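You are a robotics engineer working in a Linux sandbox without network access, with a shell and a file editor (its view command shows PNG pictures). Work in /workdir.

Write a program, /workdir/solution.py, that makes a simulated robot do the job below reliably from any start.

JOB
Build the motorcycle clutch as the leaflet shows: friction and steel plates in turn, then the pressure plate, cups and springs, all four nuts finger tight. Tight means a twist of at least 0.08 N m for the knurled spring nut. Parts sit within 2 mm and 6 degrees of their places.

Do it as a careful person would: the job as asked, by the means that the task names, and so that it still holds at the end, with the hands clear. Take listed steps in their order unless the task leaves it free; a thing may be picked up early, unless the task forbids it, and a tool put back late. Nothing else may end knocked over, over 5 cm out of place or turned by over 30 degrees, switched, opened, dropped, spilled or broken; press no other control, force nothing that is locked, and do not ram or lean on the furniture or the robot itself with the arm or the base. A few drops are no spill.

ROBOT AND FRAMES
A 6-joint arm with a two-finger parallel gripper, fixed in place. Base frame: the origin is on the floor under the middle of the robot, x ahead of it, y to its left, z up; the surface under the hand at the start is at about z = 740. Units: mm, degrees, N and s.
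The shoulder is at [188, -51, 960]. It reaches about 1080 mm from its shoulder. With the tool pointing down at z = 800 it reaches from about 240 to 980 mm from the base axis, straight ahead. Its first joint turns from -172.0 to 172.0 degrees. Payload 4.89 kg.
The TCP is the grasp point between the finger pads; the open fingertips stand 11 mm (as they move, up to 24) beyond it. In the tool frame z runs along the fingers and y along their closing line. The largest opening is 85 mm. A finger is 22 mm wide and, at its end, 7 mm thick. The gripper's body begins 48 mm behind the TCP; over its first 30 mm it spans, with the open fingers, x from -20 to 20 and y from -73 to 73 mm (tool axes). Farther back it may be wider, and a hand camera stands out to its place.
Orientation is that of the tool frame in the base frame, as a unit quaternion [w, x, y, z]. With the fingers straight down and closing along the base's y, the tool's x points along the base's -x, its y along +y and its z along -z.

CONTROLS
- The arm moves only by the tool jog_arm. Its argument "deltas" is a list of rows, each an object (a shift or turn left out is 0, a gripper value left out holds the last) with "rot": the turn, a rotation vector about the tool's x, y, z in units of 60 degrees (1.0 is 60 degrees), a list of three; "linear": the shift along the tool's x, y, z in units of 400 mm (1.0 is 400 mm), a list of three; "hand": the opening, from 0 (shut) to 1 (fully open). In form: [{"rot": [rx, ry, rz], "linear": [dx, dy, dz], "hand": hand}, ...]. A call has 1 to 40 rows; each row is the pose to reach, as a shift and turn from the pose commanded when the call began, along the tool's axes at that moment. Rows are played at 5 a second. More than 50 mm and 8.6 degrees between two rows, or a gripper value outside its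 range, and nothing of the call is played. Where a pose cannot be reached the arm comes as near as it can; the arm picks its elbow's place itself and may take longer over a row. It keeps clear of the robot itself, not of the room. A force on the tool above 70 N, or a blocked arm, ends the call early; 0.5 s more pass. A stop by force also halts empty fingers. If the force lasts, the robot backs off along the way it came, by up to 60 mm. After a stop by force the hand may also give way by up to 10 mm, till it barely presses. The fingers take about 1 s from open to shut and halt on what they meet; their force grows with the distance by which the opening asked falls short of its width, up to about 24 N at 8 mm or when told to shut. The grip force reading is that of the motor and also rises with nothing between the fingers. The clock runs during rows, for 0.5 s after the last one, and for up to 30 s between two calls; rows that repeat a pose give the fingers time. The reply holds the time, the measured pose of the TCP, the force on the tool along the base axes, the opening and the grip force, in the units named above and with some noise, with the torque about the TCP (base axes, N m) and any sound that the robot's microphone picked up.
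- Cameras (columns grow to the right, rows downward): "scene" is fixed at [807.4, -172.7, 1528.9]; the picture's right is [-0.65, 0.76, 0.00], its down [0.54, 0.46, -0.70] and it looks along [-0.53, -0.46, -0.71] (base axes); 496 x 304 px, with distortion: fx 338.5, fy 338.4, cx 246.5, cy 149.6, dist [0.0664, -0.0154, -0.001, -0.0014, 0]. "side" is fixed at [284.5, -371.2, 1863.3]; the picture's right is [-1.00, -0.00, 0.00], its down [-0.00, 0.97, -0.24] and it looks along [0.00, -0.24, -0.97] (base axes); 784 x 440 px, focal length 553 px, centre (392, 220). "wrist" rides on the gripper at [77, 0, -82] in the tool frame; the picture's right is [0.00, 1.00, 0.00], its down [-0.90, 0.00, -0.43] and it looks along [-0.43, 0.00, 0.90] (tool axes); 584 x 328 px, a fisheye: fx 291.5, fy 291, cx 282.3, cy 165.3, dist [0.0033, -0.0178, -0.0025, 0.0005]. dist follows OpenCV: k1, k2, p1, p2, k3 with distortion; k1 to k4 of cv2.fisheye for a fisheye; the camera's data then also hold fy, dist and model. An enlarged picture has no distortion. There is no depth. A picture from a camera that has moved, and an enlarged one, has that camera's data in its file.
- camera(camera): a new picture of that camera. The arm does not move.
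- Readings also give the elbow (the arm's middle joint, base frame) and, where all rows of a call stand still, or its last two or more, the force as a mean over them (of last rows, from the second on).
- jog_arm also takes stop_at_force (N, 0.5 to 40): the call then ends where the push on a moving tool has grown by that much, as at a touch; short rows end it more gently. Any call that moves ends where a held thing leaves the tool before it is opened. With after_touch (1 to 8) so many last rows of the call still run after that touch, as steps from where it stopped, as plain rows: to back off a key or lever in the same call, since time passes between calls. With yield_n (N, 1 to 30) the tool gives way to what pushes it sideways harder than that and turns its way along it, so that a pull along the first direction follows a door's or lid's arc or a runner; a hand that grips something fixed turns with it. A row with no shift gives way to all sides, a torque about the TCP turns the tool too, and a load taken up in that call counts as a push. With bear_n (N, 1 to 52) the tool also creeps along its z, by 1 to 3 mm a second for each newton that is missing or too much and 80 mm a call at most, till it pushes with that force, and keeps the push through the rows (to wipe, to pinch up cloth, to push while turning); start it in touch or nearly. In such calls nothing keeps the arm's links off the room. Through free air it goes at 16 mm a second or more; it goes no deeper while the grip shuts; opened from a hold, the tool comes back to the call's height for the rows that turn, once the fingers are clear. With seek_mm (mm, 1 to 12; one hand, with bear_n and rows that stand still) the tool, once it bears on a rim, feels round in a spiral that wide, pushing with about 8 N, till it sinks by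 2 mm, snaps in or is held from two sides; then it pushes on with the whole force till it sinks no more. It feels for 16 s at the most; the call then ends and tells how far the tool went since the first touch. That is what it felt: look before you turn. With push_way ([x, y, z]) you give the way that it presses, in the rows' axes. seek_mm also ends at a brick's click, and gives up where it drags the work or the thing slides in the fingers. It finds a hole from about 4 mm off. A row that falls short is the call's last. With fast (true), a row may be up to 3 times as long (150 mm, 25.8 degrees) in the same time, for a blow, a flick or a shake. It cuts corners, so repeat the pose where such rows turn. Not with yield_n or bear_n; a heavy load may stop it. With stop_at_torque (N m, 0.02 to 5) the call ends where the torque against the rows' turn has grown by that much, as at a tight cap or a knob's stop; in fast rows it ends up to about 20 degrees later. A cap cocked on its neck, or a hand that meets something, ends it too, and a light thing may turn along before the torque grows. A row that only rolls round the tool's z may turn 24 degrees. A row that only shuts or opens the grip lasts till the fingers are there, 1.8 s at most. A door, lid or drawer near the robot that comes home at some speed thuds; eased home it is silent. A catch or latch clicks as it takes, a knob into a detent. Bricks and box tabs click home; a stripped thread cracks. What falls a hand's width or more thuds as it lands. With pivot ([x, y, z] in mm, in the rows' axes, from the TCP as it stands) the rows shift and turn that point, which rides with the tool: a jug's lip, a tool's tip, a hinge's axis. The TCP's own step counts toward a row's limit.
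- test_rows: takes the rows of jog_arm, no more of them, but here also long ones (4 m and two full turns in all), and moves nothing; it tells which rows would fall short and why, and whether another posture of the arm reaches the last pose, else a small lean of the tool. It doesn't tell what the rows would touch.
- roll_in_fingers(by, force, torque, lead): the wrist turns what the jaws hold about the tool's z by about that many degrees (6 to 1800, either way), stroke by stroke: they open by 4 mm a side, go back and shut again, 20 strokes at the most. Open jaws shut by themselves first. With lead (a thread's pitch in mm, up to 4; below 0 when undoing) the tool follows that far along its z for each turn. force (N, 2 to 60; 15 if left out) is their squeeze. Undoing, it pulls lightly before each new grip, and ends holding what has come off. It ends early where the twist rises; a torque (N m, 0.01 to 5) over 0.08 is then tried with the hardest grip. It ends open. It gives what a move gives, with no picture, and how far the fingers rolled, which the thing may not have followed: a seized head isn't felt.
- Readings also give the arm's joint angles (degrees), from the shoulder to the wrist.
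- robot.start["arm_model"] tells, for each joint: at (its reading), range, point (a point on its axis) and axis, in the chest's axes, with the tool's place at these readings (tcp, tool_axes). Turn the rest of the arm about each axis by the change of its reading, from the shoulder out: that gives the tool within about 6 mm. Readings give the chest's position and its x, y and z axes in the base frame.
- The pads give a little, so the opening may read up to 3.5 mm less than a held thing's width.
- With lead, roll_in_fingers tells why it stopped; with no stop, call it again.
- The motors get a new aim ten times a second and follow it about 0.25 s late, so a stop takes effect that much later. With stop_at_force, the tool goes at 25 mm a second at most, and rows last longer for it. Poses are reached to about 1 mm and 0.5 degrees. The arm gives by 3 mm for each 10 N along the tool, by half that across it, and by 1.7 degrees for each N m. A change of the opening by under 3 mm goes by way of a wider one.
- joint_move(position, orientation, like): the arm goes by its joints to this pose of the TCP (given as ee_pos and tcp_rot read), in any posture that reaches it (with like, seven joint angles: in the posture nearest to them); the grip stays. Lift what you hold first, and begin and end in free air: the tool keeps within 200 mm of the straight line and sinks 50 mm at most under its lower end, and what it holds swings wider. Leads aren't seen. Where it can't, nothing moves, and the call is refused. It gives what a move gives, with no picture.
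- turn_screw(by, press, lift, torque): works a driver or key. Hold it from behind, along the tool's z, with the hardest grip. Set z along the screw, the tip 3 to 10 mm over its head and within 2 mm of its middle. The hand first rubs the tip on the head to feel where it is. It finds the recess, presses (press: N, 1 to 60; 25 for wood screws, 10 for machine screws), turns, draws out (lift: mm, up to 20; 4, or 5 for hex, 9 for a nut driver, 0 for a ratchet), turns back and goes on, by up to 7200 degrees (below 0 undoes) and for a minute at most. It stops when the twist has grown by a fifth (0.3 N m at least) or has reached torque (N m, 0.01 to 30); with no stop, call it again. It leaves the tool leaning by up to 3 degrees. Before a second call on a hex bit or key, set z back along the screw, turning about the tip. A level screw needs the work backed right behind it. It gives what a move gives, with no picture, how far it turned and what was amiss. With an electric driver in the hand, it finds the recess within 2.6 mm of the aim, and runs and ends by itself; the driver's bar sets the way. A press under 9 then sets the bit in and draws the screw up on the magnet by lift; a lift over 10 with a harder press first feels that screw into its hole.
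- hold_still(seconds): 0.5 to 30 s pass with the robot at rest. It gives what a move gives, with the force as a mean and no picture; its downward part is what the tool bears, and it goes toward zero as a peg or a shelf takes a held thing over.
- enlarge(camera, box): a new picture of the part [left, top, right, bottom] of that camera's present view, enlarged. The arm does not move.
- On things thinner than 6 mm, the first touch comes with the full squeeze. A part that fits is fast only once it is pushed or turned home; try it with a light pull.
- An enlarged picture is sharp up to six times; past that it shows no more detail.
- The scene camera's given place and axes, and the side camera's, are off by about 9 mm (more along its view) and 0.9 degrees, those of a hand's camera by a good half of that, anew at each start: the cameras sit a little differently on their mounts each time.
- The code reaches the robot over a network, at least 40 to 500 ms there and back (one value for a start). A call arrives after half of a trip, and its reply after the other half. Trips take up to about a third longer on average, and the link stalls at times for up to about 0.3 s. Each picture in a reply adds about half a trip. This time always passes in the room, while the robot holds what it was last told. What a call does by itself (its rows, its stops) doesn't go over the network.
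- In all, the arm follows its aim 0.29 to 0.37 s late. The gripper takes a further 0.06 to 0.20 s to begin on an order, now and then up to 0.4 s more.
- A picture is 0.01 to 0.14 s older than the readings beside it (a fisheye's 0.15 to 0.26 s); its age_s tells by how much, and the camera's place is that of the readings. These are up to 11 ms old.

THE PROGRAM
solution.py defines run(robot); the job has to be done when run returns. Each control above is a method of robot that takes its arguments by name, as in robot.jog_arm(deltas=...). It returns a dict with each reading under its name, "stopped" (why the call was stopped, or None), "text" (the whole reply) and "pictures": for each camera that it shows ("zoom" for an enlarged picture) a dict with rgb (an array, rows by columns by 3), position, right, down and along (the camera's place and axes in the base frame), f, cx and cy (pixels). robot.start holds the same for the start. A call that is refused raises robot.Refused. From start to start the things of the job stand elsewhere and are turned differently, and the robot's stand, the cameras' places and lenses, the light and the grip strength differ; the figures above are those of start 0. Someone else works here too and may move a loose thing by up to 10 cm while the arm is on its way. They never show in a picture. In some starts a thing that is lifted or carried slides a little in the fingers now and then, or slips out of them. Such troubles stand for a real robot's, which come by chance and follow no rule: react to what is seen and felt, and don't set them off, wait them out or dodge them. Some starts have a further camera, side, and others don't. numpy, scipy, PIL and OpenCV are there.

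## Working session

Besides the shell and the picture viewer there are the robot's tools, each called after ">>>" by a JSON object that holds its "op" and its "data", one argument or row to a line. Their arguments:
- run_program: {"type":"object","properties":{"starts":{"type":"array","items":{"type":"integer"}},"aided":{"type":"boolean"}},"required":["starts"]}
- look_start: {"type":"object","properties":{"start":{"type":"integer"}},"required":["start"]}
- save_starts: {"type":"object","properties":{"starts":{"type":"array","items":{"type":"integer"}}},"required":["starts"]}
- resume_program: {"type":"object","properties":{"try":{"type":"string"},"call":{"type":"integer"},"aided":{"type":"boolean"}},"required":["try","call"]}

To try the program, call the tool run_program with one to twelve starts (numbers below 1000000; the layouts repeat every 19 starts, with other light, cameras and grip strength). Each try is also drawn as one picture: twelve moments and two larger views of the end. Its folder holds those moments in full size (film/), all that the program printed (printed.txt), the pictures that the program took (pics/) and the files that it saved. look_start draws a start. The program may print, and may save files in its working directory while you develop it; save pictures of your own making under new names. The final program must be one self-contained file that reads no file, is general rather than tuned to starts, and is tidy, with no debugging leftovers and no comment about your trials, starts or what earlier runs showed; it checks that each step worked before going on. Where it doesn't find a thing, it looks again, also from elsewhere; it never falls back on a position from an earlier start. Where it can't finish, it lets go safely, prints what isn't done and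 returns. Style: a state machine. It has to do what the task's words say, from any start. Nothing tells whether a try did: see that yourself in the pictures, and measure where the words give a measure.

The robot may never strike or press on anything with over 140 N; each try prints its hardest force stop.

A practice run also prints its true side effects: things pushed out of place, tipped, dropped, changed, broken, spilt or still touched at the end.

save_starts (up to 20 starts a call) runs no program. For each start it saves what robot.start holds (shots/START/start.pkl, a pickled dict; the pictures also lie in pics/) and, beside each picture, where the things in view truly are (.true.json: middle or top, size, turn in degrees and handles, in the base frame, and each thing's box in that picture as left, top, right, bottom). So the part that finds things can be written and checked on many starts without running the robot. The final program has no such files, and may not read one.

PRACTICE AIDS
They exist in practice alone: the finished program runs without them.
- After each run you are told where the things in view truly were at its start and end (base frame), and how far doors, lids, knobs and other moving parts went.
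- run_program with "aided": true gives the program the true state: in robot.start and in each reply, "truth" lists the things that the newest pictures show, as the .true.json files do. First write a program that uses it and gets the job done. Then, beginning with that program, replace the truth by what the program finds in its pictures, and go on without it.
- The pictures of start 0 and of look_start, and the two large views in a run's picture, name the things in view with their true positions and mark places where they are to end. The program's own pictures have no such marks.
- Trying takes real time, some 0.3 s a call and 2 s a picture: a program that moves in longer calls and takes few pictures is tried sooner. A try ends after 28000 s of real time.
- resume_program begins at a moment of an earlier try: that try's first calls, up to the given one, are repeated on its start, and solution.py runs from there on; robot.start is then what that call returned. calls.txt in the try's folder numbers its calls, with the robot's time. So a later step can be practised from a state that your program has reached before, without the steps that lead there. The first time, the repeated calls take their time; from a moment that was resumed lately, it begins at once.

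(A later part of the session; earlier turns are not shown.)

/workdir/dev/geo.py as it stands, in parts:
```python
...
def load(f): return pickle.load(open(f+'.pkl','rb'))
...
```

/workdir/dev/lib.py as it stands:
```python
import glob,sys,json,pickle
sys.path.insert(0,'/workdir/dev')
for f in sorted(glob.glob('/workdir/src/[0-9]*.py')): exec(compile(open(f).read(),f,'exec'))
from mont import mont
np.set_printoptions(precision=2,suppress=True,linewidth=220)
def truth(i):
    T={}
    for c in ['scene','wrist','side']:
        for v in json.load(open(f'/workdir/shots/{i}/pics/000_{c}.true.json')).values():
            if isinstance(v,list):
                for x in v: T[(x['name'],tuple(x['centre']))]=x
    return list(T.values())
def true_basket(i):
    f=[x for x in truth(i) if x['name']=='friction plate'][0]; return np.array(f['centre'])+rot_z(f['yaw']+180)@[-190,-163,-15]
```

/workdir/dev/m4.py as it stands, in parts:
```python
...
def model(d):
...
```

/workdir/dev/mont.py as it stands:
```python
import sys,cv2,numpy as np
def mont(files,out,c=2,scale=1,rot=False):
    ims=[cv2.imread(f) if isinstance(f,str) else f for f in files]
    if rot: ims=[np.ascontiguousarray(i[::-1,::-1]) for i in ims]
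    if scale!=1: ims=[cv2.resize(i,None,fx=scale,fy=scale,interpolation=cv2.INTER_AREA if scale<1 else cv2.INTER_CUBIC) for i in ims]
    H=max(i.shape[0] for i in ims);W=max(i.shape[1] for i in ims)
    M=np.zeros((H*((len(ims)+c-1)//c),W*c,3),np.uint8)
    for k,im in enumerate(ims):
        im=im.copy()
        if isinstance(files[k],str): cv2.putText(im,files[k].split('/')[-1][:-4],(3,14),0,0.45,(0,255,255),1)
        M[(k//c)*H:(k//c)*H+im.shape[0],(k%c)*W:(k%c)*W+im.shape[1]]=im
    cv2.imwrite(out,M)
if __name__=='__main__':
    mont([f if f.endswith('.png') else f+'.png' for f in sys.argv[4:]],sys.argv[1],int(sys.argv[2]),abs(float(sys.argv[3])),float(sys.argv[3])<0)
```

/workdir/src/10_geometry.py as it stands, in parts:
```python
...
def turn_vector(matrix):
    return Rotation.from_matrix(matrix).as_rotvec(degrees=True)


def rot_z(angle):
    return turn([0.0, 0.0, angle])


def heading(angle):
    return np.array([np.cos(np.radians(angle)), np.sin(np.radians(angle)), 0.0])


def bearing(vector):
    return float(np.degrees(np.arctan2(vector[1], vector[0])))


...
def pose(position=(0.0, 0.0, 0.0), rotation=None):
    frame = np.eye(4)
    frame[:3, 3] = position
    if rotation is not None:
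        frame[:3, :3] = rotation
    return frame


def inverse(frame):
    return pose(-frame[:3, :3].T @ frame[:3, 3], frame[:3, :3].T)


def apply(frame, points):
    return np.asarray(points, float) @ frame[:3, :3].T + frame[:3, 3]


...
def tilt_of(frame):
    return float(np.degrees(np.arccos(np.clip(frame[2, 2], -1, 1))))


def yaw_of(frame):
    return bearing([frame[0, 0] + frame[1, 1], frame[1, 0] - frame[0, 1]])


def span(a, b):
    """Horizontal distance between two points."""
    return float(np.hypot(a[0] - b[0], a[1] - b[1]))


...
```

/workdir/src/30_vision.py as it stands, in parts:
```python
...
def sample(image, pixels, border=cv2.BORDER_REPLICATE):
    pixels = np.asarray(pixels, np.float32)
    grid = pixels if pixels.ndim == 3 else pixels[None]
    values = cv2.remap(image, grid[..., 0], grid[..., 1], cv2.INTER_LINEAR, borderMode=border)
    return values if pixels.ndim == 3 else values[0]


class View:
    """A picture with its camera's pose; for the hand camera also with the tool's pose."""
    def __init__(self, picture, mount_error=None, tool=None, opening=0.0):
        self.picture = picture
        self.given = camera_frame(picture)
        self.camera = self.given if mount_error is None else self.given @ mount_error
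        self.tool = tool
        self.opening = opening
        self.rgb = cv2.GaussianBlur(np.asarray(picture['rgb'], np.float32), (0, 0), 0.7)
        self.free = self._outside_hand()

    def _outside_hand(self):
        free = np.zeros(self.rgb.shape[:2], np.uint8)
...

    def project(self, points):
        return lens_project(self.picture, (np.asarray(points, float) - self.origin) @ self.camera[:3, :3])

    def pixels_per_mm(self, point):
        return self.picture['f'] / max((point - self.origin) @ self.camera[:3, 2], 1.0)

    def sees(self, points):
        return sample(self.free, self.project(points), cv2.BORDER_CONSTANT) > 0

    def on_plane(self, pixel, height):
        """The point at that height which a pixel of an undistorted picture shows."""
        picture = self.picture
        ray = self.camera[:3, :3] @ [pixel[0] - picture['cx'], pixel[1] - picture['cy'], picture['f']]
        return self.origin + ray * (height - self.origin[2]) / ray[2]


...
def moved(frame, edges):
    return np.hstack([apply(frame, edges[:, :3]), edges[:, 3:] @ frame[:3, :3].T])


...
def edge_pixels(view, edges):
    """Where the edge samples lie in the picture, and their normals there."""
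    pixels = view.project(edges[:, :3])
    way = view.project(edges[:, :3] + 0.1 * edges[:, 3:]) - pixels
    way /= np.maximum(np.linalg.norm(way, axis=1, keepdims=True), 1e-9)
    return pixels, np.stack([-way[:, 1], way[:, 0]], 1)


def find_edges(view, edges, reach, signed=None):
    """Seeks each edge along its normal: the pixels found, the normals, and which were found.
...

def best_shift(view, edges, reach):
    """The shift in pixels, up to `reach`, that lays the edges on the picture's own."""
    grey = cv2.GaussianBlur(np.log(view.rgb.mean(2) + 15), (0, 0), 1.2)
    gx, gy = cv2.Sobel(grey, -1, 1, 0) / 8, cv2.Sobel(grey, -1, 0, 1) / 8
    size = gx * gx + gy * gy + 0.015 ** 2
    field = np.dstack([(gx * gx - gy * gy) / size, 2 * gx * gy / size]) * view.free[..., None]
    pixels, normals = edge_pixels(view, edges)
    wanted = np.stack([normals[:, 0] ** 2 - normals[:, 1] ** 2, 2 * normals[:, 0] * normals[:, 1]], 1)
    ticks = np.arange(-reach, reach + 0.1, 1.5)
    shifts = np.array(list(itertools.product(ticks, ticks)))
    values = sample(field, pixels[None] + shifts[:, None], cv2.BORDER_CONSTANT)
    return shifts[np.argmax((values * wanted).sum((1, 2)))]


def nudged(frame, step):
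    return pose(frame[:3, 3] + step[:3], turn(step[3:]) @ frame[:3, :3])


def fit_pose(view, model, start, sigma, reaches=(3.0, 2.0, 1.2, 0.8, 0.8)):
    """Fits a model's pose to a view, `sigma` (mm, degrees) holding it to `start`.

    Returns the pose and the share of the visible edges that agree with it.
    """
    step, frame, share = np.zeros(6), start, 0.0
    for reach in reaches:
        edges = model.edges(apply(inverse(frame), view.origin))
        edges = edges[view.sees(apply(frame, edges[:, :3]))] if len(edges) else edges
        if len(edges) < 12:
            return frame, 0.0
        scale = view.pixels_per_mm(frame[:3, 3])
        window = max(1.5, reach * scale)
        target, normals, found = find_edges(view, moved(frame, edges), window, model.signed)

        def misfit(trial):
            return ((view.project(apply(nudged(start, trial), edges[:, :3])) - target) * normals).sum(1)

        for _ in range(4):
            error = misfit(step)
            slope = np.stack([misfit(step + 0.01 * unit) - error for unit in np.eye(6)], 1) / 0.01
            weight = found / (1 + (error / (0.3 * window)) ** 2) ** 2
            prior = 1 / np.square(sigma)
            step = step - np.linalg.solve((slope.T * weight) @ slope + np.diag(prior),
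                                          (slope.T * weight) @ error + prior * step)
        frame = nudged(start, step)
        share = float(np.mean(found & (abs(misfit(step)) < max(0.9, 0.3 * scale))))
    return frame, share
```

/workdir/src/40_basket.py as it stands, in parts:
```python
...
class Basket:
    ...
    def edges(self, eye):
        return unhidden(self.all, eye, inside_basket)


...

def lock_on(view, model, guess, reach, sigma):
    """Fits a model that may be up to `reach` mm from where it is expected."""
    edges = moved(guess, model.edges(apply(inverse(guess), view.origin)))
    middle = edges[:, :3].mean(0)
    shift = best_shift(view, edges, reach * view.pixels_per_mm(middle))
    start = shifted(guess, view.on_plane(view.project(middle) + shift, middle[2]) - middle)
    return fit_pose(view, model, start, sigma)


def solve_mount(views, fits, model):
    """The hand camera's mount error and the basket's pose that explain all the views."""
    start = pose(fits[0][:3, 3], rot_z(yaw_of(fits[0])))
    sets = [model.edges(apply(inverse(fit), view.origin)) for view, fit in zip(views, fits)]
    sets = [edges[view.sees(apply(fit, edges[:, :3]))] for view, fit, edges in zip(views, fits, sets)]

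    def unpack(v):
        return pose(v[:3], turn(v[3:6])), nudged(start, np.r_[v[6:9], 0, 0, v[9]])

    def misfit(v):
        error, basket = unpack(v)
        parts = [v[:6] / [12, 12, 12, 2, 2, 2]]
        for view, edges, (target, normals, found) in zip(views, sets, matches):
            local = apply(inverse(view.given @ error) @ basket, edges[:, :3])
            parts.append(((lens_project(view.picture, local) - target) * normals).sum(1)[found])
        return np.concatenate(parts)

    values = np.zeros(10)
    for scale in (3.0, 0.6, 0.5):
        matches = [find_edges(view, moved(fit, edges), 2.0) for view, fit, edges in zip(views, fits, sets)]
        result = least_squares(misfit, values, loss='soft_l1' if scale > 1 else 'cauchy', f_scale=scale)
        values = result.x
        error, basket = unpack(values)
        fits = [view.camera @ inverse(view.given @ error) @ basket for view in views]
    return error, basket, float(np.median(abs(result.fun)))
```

View /workdir/start0/pics/000_scene.png

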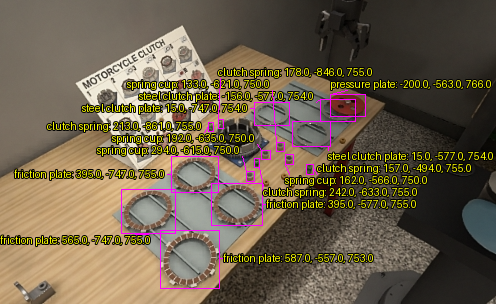

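View /workdir/v/m_scene_0.png

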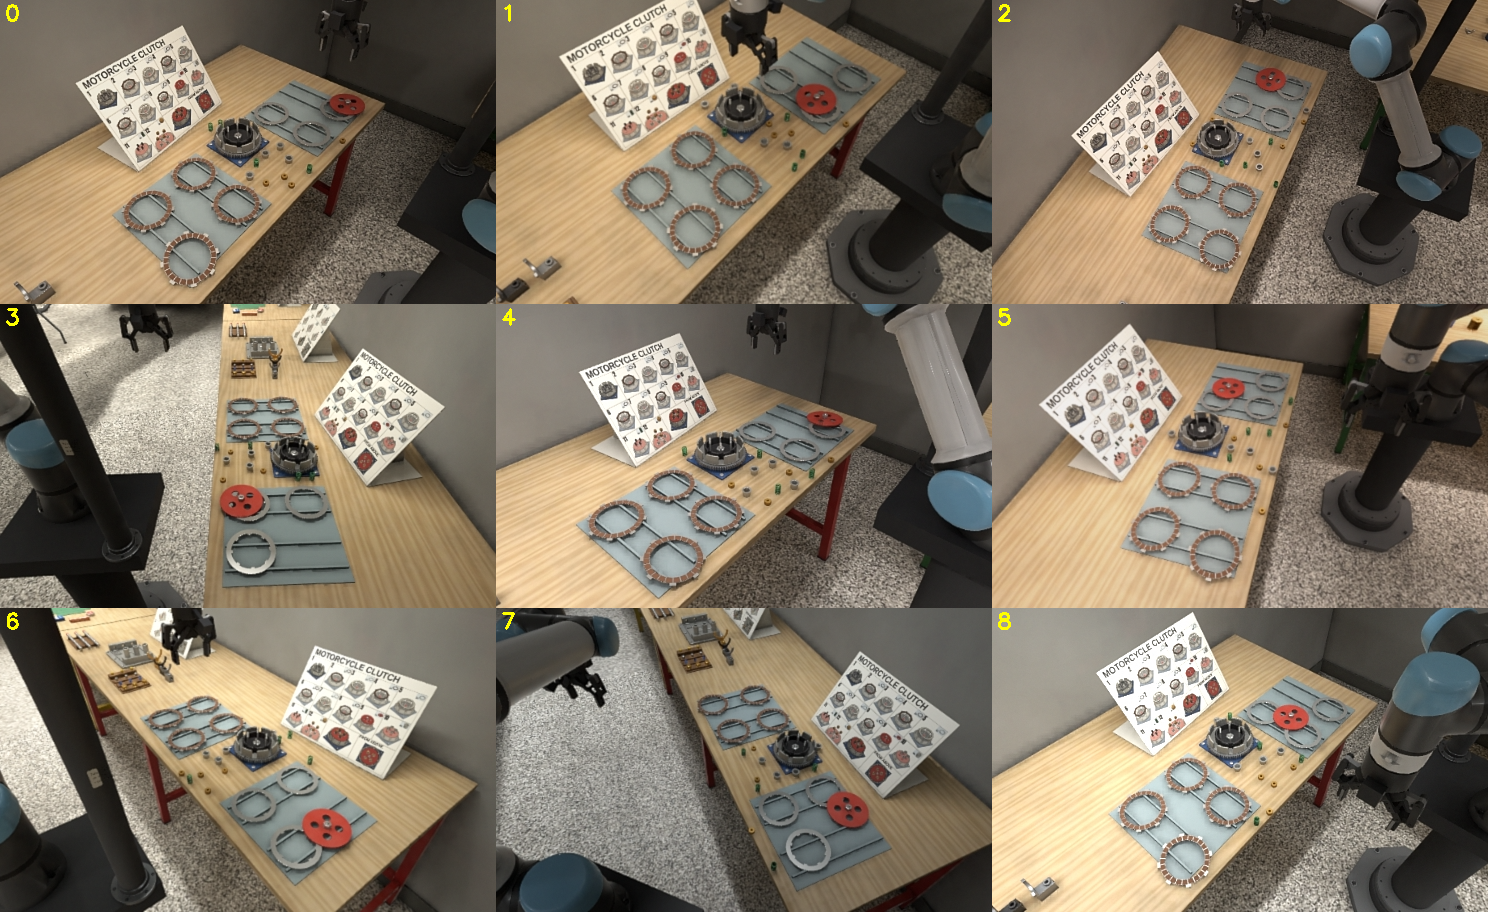

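```bash
cd /workdir && ls runs/004_start0 runs/005_start0 runs/006_start0 && cat shots/0/pics/000_wrist.true.json | head -60; python3 -c "
import pickle
s=pickle.load(open('shots/0/start.pkl','rb'))
print(s.keys()); print(s['text'])"
```

```text
runs/004_start0:
b_obl.pkl
b_obl.png
b_side.pkl
b_side.png
b_top.pkl
b_top.png
b_top0.pkl
b_top0.png
b_top1.pkl
b_top1.png
b_top2.pkl
b_top2.png
b_top3.pkl
b_top3.png
c_top.pkl
c_top.png
calls.txt
cup_side.pkl
cup_side.png
f_top.pkl
f_top.png
film
film.png
l1.pkl
l1.png
l2.pkl
l2.png
l3.pkl
l3.png
l4.pkl
l4.png
p_side.pkl
p_side.png
p_top.pkl
p_top.png
pics
printed.txt
s1.pkl
s1.png
s_top.pkl
s_top.png
solution.py

runs/005_start0:
b0.pkl
b0.png
b1.pkl
b1.png
b2.pkl
b2.png
b3.pkl
b3.png
b4.pkl
b4.png
b5.pkl
b5.png
b6.pkl
b6.png
bq0.pkl
bq0.png
bq1.pkl
bq1.png
bq2.pkl
bq2.png
bq3.pkl
bq3.png
c_side.pkl
c_side.png
c_top.pkl
c_top.png
c_top2.pkl
c_top2.png
calls.txt
f0.pkl
f0.png
f1.pkl
f1.png
f2.pkl
f2.png
f3.pkl
f3.png
f4.pkl
f4.png
film
film.png
g0.pkl
g0.png
g1.pkl
g1.png
g2.pkl
g2.png
g3.pkl
g3.png
g4.pkl
g4.png
g5.pkl
g5.png
n_side.pkl
n_side.png
n_top.pkl
n_top.png
p0.pkl
p0.png
p1.pkl
p1.png
p2.pkl
p2.png
pics
printed.txt
s0.pkl
s0.png
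s1.pkl
s1.png
solution.py

runs/006_start0:
calls.txt
f1_after.pkl
f1_after.png
f1_held.pkl
f1_held.png
f1_over.pkl
f1_over.png
f2_after.pkl
f2_after.png
f2_held.pkl
f2_held.png
f2_over.pkl
f2_over.png
film
film.png
pics
printed.txt
s1_after.pkl
s1_after.png
s1_held.pkl
s1_held.png
s1_over.pkl
s1_over.png
s2_after.pkl
s2_after.png
s2_held.pkl
s2_held.png
s2_over.pkl
s2_over.png
solution.py
{"time_s": 0.0, "things": [{"name": "friction plate", "centre": [395.0, -577.0, 755.0], "size": [140.0, 140.0, 4.0], "yaw": 180.0, "tilt": 0, "foot_top_z": [753.0, 757.0], "box": [239, 282, 311, 324]}, {"name": "steel clutch plate", "centre": [15.0, -577.0, 754.0], "size": [126.0, 126.0, 2.0], "yaw": -177.0, "tilt": 0, "foot_top_z": [753.0, 755.0], "box": [220, 72, 317, 164]}, {"name": "friction plate", "centre": [395.0, -747.0, 755.0], "size": [140.0, 140.0, 4.0], "yaw": 176.0, "tilt": 0, "foot_top_z": [753.0, 757.0], "box": [164, 277, 228, 324]}, {"name": "steel clutch plate", "centre": [15.0, -747.0, 754.0], "size": [126.0, 126.0, 2.0], "yaw": 178.0, "tilt": 0, "foot_top_z": [753.0, 755.0], "box": [109, 76, 192, 165]}, {"name": "friction plate", "centre": [587.0, -557.0, 753.0], "size": [140.0, 140.0, 4.0], "yaw": -171.0, "tilt": 6, "foot_top_z": [741.0, 765.0], "box": [257, 336, 314, 357]}, {"name": "steel clutch plate", "centre": [-156.0, -577.0, 754.0], "size": [126.0, 126.0, 2.0], "yaw": -179.0, "tilt": 0, "foot_top_z": [753.0, 756.0], "box": [210, -58, 322, 39]}, {"name": "friction plate", "centre": [565.0, -747.0, 755.0], "size": [140.0, 140.0, 4.0], "yaw": 177.0, "tilt": 0, "foot_top_z": [753.0, 757.0], "box": [180, 324, 238, 356]}, {"name": "pressure plate", "centre": [-200.0, -563.0, 766.0], "size": [126.0, 126.0, 22.0], "yaw": 27.0, "tilt": 0, "foot_top_z": [755.0, 778.0],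 "box": [218, -88, 335, 4]}, {"name": "spring cup", "centre": [294.0, -615.0, 750.0], "size": [26.0, 26.0, 20.0], "yaw": -92.0, "tilt": 0, "foot_top_z": [740.0, 760.0], "box": [244, 263, 260, 279]}, {"name": "clutch spring", "centre": [213.0, -861.0, 755.0], "size": [16.0, 16.0, 30.0], "yaw": -89.0, "tilt": 0, "foot_top_z": [740.0, 770.0], "box": [109, 224, 125, 241]}, {"name": "spring cup", "centre": [192.0, -635.0, 750.0], "size": [26.0, 26.0, 20.0], "yaw": -116.0, "tilt": 0, "foot_top_z": [740.0, 760.0], "box": [227, 218, 244, 237]}, {"name": "clutch spring", "centre": [157.0, -494.0, 755.0], "size": [16.0, 16.0, 30.0], "yaw": -16.0, "tilt": 0, "foot_top_z": [740.0, 770.0], "box": [320, 200, 332, 219]}, {"name": "spring cup", "centre": [162.0, -566.0, 750.0], "size": [26.0, 26.0, 20.0], "yaw": -167.0, "tilt": 0, "foot_top_z": [740.0, 760.0], "box": [270, 203, 288, 223]}, {"name": "clutch spring", "centre": [242.0, -633.0, 755.0], "size": [16.0, 16.0, 30.0], "yaw": 75.0, "tilt": 0, "foot_top_z": [740.0, 770.0], "box": [234, 243, 245, 260]}, {"name": "spring cup", "centre": [133.0, -621.0, 750.0], "size": [26.0, 26.0, 20.0], "yaw": -135.0, "tilt": 0, "foot_top_z": [740.0, 760.0], "box": [231, 188, 250, 207]}, {"name": "clutch spring", "centre": [178.0, -846.0, 755.0], "size": [16.0, 16.0, 30.0], "yaw": -35.0, "tilt": 0, "foot_top_z": [740.0, 770.0], "box": [110, 209, 126, 226]}]}dict_keys(['stopped', 'text', 'time_s', 'ee_pos', 'tcp_rot', 'contact_force', 'ft_torque', 'grip_width', 'grip_force', 'joint angles', 'elbow', 'chest position', 'chest axes', 'pictures', 'arm_model'])
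time_s: 0.0
ee_pos: [-20.8, -560.0, 1045.8]
tcp_rot: [0.0, 0.0, 1.0, 0.0]
contact_force: [1.2, -0.2, 0.3]
ft_torque: [-0.01, -0.01, -0.01]
grip_width: 85.0
grip_force: 0.0
joint angles: [-111.9, 9.3, 0.0, 94.3, 103.6, 90.0, -111.9]
elbow: [41.0, -66.8, 1380.3]
chest position: [-0.1, 0.0, 959.9]
chest axes: [[1.0, -0.0002, 0.0], [0.0002, 1.0, 0.0], [0.0, 0.0, 1.0]]
```

```bash
cd /workdir && python3 dev/mont.py v/a.png 3 1.0 runs/005_start0/{c_top,c_top2,n_top,n_side,c_side,p1}.png && python3 dev/mont.py v/b.png 3 1.0 runs/005_start0/{g0,g1,g2,g3,g4,g5}.png; python3 dev/mont.py v/c.png 3 1.0 runs/004_start0/{p_top,p_side,cup_side,l1,l2,l3}.png
```

```text
(no output)
```

View /workdir/v/a.png

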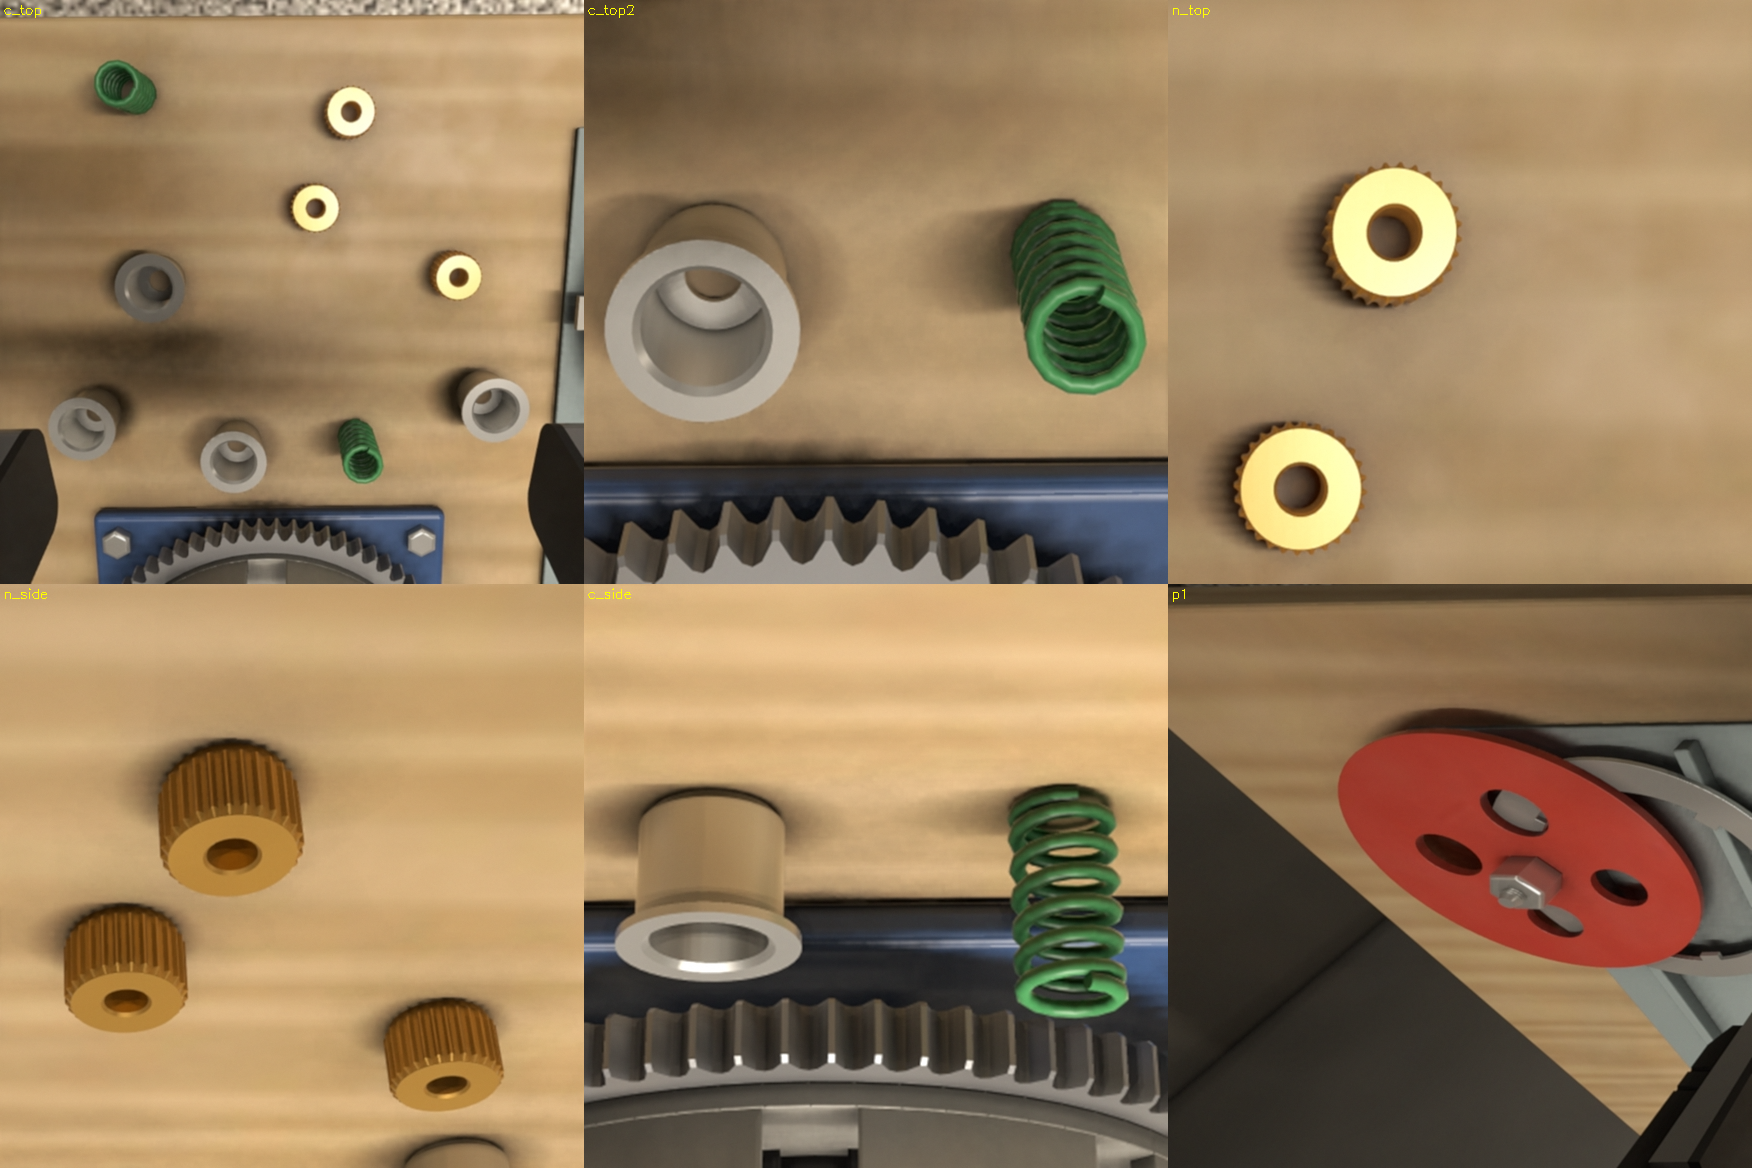

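View /workdir/v/c.png

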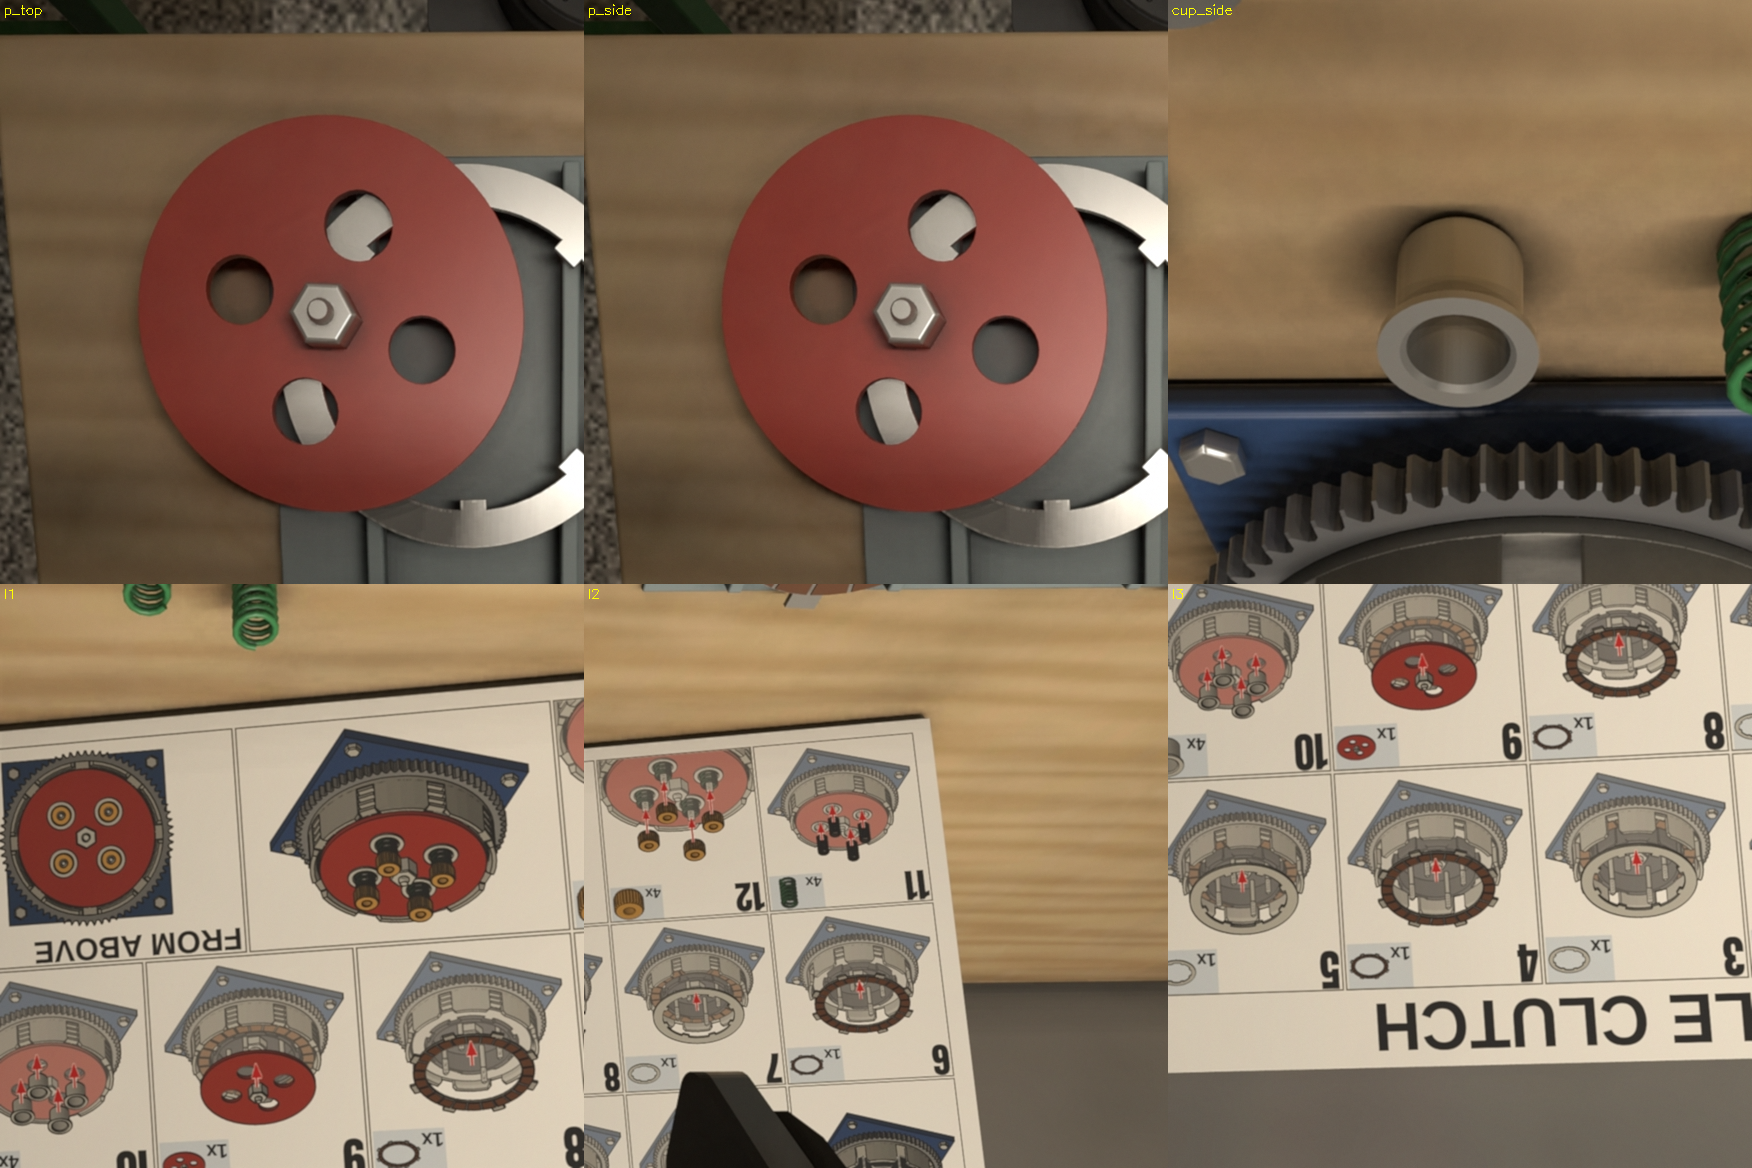

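```bash
cd /workdir && cat >> dev/lib.py <<'EOF'
def load(p): return pickle.load(open(p,'rb'))
def qpose(p,q): return pose(p,Rotation.from_quat([q[1],q[2],q[3],q[0]]).as_matrix())
def draw(view,edges,img=None,col=(0,255,255),k=1):
    if img is None: img=cv2.resize(np.ascontiguousarray(view.picture['rgb'][:,:,::-1]),None,fx=k,fy=k,interpolation=cv2.INTER_CUBIC)
    for p in view.project(edges[:,:3]):
        if np.all(np.isfinite(p)) and abs(p).max()<5000: cv2.circle(img,tuple(int(round(x*16)) for x in (p+0.5)*k-0.5),12,col,-1,cv2.LINE_AA,4)
    return img
def tile(imgs,out,cols,scale=1.0):
    h=max(i.shape[0] for i in imgs); w=max(i.shape[1] for i in imgs); rows=(len(imgs)+cols-1)//cols
    M=np.zeros((rows*h,cols*w,3),np.uint8)
    for n,i in enumerate(imgs): M[n//cols*h:n//cols*h+i.shape[0],n%cols*w:n%cols*w+i.shape[1]]=i if i.ndim==3 else i[...,None]
    cv2.imwrite(out,cv2.resize(M,None,fx=scale,fy=scale,interpolation=cv2.INTER_AREA))
def label(img,t,y=14):
    cv2.putText(img,str(t),(3,y),cv2.FONT_HERSHEY_SIMPLEX,0.5,(0,0,0),3); cv2.putText(img,str(t),(3,y),cv2.FONT_HERSHEY_SIMPLEX,0.5,(0,255,255),1); return img
def desc(f): return '(%.1f %.1f %.1f y%.1f t%.1f)'%(*f[:3,3],yaw_of(f),tilt_of(f))
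EOF
cat > dev/t2.py <<'EOF'
from lib import *
import time
B=Basket(); views=[];fits=[];ims=[]
for k in range(7):
    d=load(f'/workdir/runs/005_start0/b{k}.pkl'); v=View(d,None,qpose(d['ee'],d['q']),85)
    t=time.time(); f,s=lock_on(v,B,pose([210,-735,740],rot_z(2)),20,[8,8,12,2,2,4]); print(k,desc(f),round(s,2),round(time.time()-t,2))
    views.append(v);fits.append(f)
    ims.append(draw(v,moved(f,B.edges(apply(inverse(f),v.origin)))))
t=time.time(); e,b,r=solve_mount(views,fits,B); print(e[:3,3],turn_vector(e[:3,:3]),desc(b),r,time.time()-t)
pickle.dump(e,open('/workdir/dev/e0.pkl','wb'))
tile(ims[:6],'/workdir/v/a.png',3)
EOF
cd dev && python3 t2.py
```

```text
0 (203.1 -738.0 746.1 y1.0 t0.8) 0.51 0.76
1 (204.2 -732.9 744.9 y0.4 t0.6) 0.82 0.21
2 (207.5 -737.5 747.3 y0.6 t0.4) 0.85 0.29
3 (205.8 -741.3 744.4 y1.8 t0.9) 0.32 0.36
4 (202.7 -741.7 741.8 y1.7 t0.6) 0.33 0.39
5 (203.9 -742.4 740.5 y1.6 t0.7) 0.36 0.32
6 (202.7 -736.2 741.4 y1.6 t0.6) 0.34 0.77
[ 0.05 -0.68  8.58] [-0.23  0.1   0.77] (204.6 -740.1 739.7 y-0.1 t0.0) 0.36691403377083565 0.23092103004455566
```

View /workdir/v/a.png

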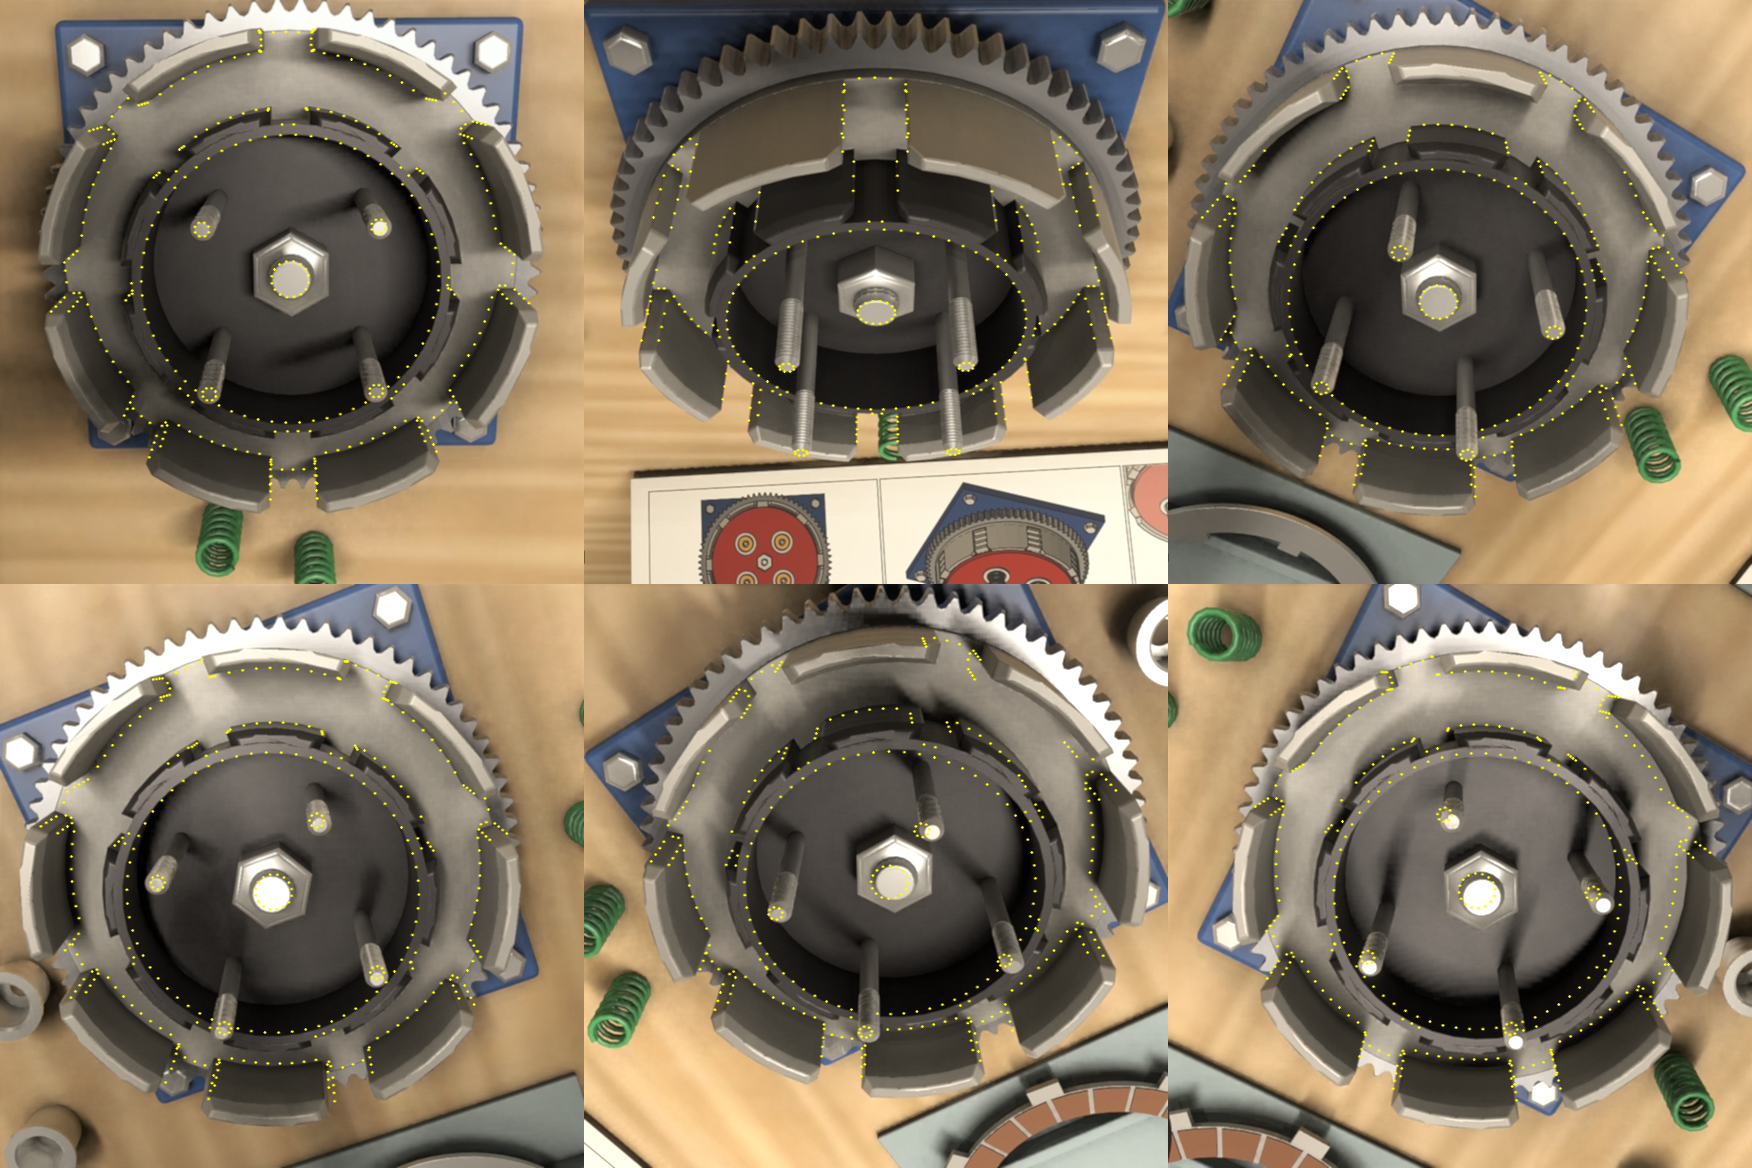

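```bash
cd /workdir && python3 - <<'EOF'
s=open('src/30_vision.py').read()
a=s.index('def best_shift'); b=s.index('def nudged')
s=s[:a]+s[b:]
s=s.replace('''        self.free = self._outside_hand()
''','''        self.free = self._outside_hand()
        self._fields = {}
''')
s=s.replace('''    def project(self, points):
        return lens''','''    def edge_field(self, blur):
        """Per pixel, the way an edge runs there (as a doubled angle), scaled by its clarity."""
        level = int(round(2 * np.log2(max(blur, 0.5))))
        if not self._fields:
            light = cv2.GaussianBlur(np.log(self.rgb + 20), (0, 0), 0.8)
            gx, gy = cv2.Sobel(light, -1, 1, 0) / 8, cv2.Sobel(light, -1, 0, 1) / 8
            size = (gx * gx + gy * gy).mean(2) + 0.02 ** 2
            self._fields[None] = (np.dstack([(gx * gx - gy * gy).mean(2), (2 * gx * gy).mean(2)])
                                  * (self.free / size)[..., None])
        if level not in self._fields:
            self._fields[level] = cv2.GaussianBlur(self._fields[None], (0, 0), 2 ** (level / 2))
        return self._fields[level]

    def project(self, points):
        return lens''')
a=s.index('def fit_pose')
s=s[:a]+'''def visible_edges(view, model, frame):
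    edges = model.edges(apply(inverse(frame), view.origin))
    return edges[view.sees(apply(frame, edges[:, :3]))] if len(edges) else edges


def edge_support(view, model, frame, steps, blur):
    """How well the picture's edges bear out the model, for each small step from `frame`."""
    edges = moved(frame, model.edges(apply(inverse(frame), view.origin)))
    edges = edges[::1 + len(edges) // 300]
    pixels, normals = edge_pixels(view, edges)
    ways = [unit + 0 * edges[:, :3] for unit in np.eye(3)]
    ways += [np.cross(np.radians(unit), edges[:, :3] - frame[:3, 3]) for unit in np.eye(3)]
    slope = np.stack([view.project(edges[:, :3] + way) - pixels for way in ways])
    wanted = np.stack([normals[:, 0] ** 2 - normals[:, 1] ** 2, 2 * normals[:, 0] * normals[:, 1]], 1)
    values = sample(view.edge_field(blur), pixels + np.tensordot(steps, slope, 1), cv2.BORDER_CONSTANT)
    return values.reshape(len(steps), -1) @ wanted.ravel() / len(edges)


def search_pose(view, model, start, sigma, rounds=9, draws=500):
    """Seeks the pose within about `sigma` (mm, degrees) of `start` by narrowing random draws."""
    random = np.random.default_rng(0)
    sigma = np.asarray(sigma, float)
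    mean, spread = np.zeros(6), np.diag(sigma ** 2)
    scale = view.pixels_per_mm(start[:3, 3])
    for k in range(rounds):
        steps = random.multivariate_normal(np.zeros(6), spread, draws * (4 if k == 0 else 1))
        blur = np.clip(0.25 * scale * np.sqrt(spread[0, 0] + spread[1, 1]), 0.7, 3.0)
        score = edge_support(view, model, nudged(start, mean), steps, blur)
        score -= 0.002 * (((mean + steps) / sigma) ** 2).sum(1)
        order = np.argsort(-score)[:24]
        best = steps[order]
        weight = np.linspace(1, 0.1, len(best)) ** 2
        middle = np.average(best, 0, weight)
        mean = mean + middle
        spread = 0.9 * np.cov(best.T, aweights=weight) + 0.1 * spread
    return nudged(start, mean)


def fit_pose(view, model, start, sigma, search=True):
    """Fits a model's pose to a view, `sigma` (mm, degrees) holding it to `start`.

    Returns the pose and the share of the visible edges that agree with it.
    """
    frame, share = search_pose(view, model, start, sigma) if search else start, 0.0
    step = np.r_[frame[:3, 3] - start[:3, 3], turn_vector(frame[:3, :3] @ start[:3, :3].T)]
    scale = view.pixels_per_mm(frame[:3, 3])
    for window in (max(2.0, 0.9 * scale), max(1.5, 0.6 * scale), max(1.5, 0.5 * scale)):
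        edges = visible_edges(view, model, frame)
        if len(edges) < 12:
            return frame, 0.0
        target, normals, found = find_edges(view, moved(frame, edges), window, model.signed)

        def misfit(trial):
            return ((view.project(apply(nudged(start, trial), edges[:, :3])) - target) * normals).sum(1)

        for _ in range(4):
            error = misfit(step)
            slope = np.stack([misfit(step + 0.01 * unit) - error for unit in np.eye(6)], 1) / 0.01
            weight = found / (1 + (error / (0.6 * window)) ** 2) ** 2
            prior = 1 / np.square(sigma)
            step = step - np.linalg.solve((slope.T * weight) @ slope + np.diag(prior),
                                          (slope.T * weight) @ error + prior * step)
        frame = nudged(start, step)
        share = float(np.mean(found & (abs(misfit(step)) < max(0.9, 0.3 * scale))))
    return frame, share
'''
open('src/30_vision.py','w').write(s)
s=open('src/40_basket.py').read()
a=s.index('def lock_on'); b=s.index('def solve_mount')
s=s[:a]+s[b:]
open('src/40_basket.py','w').write(s)
EOF
cd dev && sed -i 's/lock_on(v,B,pose(\[210,-735,740\],rot_z(2)),20,\[8,8,12,2,2,4\])/fit_pose(v,B,pose([210,-735,740],rot_z(2)),[8,8,8,1,1,3])/' t2.py && python3 t2.py
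```

```text
0 (203.9 -737.3 748.0 y0.6 t0.4) 0.88 0.37
1 (204.2 -732.9 744.9 y0.4 t0.6) 0.83 0.47
2 (207.6 -737.4 747.4 y0.6 t0.4) 0.9 0.65
3 (207.3 -740.5 748.0 y0.6 t0.3) 0.9 0.56
4 (200.6 -738.7 747.4 y0.6 t0.5) 0.88 1.07
5 (202.5 -742.0 747.8 y0.6 t0.3) 0.88 0.57
6 (204.0 -736.2 747.3 y0.6 t0.5) 0.87 0.55
[ 0.09 -0.72  8.61] [-0.24  0.09  0.8 ] (204.6 -740.1 739.7 y-0.1 t0.0) 0.37409012960429794 0.29645633697509766
```

```bash
cd /workdir/dev && cat > t3.py <<'EOF'
from lib import *
E=load('e0.pkl')
def V(n,r='005'):
    d=load(f'/workdir/runs/{r}_start0/{n}.pkl'); return View(d,E,qpose(d['ee'],d['q']),85)
def tri(obs):
    A=np.zeros((3,3));b=np.zeros(3)
    for v,px in obs:
        d=v.on_plane(px,0)-v.origin; d/=np.linalg.norm(d); M=np.eye(3)-np.outer(d,d); A+=M; b+=M@v.origin
    return np.linalg.solve(A,b)
def circ(views,c,r,wins=(5,3,2,1.5),fixc=False,a0=0,a1=360):
    p=np.r_[c,r].astype(float)
    for w in wins:
        ed=lambda p: arc(p[3],p[2],a0,a1,count=90)+[p[0],p[1],0,0,0,0]
        m=[find_edges(v,ed(p),w) for v in views]; p0=p.copy()
        def f(p): return np.concatenate([((v.project(ed(p)[:,:3])-t)*n).sum(1)[ok] for v,(t,n,ok) in zip(views,m)]+[(p-p0)*([100,100,0.01,0.01] if fixc else 0.01)])
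        res=least_squares(f,p,loss='cauchy',f_scale=w/4); p=res.x
    return p-[0,0,739.7,0],round(float(np.median(abs(res.fun))),2),ed(p)
if __name__=='__main__':
    ims=[]
    def show(views,eds):
        for v in views: ims.append(draw(v,np.vstack(eds)))
    vs=[V('n_top'),V('n_side')]
    c=tri([(vs[0],(226,232)),(vs[1],(232,270))]); print('nut',c)
    out=[circ(vs,c,r) for r in (8.3,3.6)]; print([o[:2] for o in out]); show(vs,[o[2] for o in out]+[arc(9,739.7)+[*out[0][0][:2],0,0,0,0]])
    vs=[V('c_top2'),V('c_side'),V('cup_side','004')]
    c=tri([(vs[0],(118,330)),(vs[1],(124,361))]); print('cup',c)
    out=[circ(vs,c,r) for r in (13,9.5)]; print([o[:2] for o in out]); o=[*out[0][0][:2],0,0,0,0]
    show(vs,[x[2] for x in out]+[arc(10.5,739.7)+o,arc(13,757.7)+o,arc(4,741.7)+o])
    vs=[V('p_top','004'),V('p1'),V('p2')]
    c=np.array([-200,-563,760.]); out=[circ(vs,c,63,wins=(10,6,3,2))]; print([o[:2] for o in out])
    for k in range(4):
        out.append(circ(vs,out[0][0][:3]+[0,0,739.7]+31*heading(27+45+90*k),11,wins=(8,5,3,2))); print(out[-1][:2], span(out[-1][0],out[0][0]), bearing(out[-1][0]-out[0][0]))
    show(vs,[x[2] for x in out])
    tile(ims,'/workdir/v/a.png',3)
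EOF
python3 t3.py
```

```text
nut [ 237.36 -501.91  752.08]
[(array([ 237.33, -501.99,   12.79,    8.47]), 0.12), (array([ 237.34, -501.97,   12.82,    3.83]), 0.05)]
cup [ 191.78 -634.88  759.94]
[(array([ 191.67, -634.89,   20.61,   12.92]), 0.32), (array([ 191.65, -634.89,   20.64,    9.31]), 0.21)]
[(array([-199.78, -563.64,   20.23,   62.56]), 0.42)]
(array([-190.02, -534.45,   20.17,   10.83]), 0.35) 30.784857681951436 71.5132376691964
(array([-229.04, -553.94,   20.1 ,   10.9 ]), 0.45) 30.822836988667895 161.65795406968115
(array([-209.41, -593.01,   20.35,   10.81]), 0.31) 30.90148262948383 -108.16068089234732
(array([-170.53, -573.49,   20.32,   10.89]), 0.3) 30.85992454549107 -18.606141301398367
```

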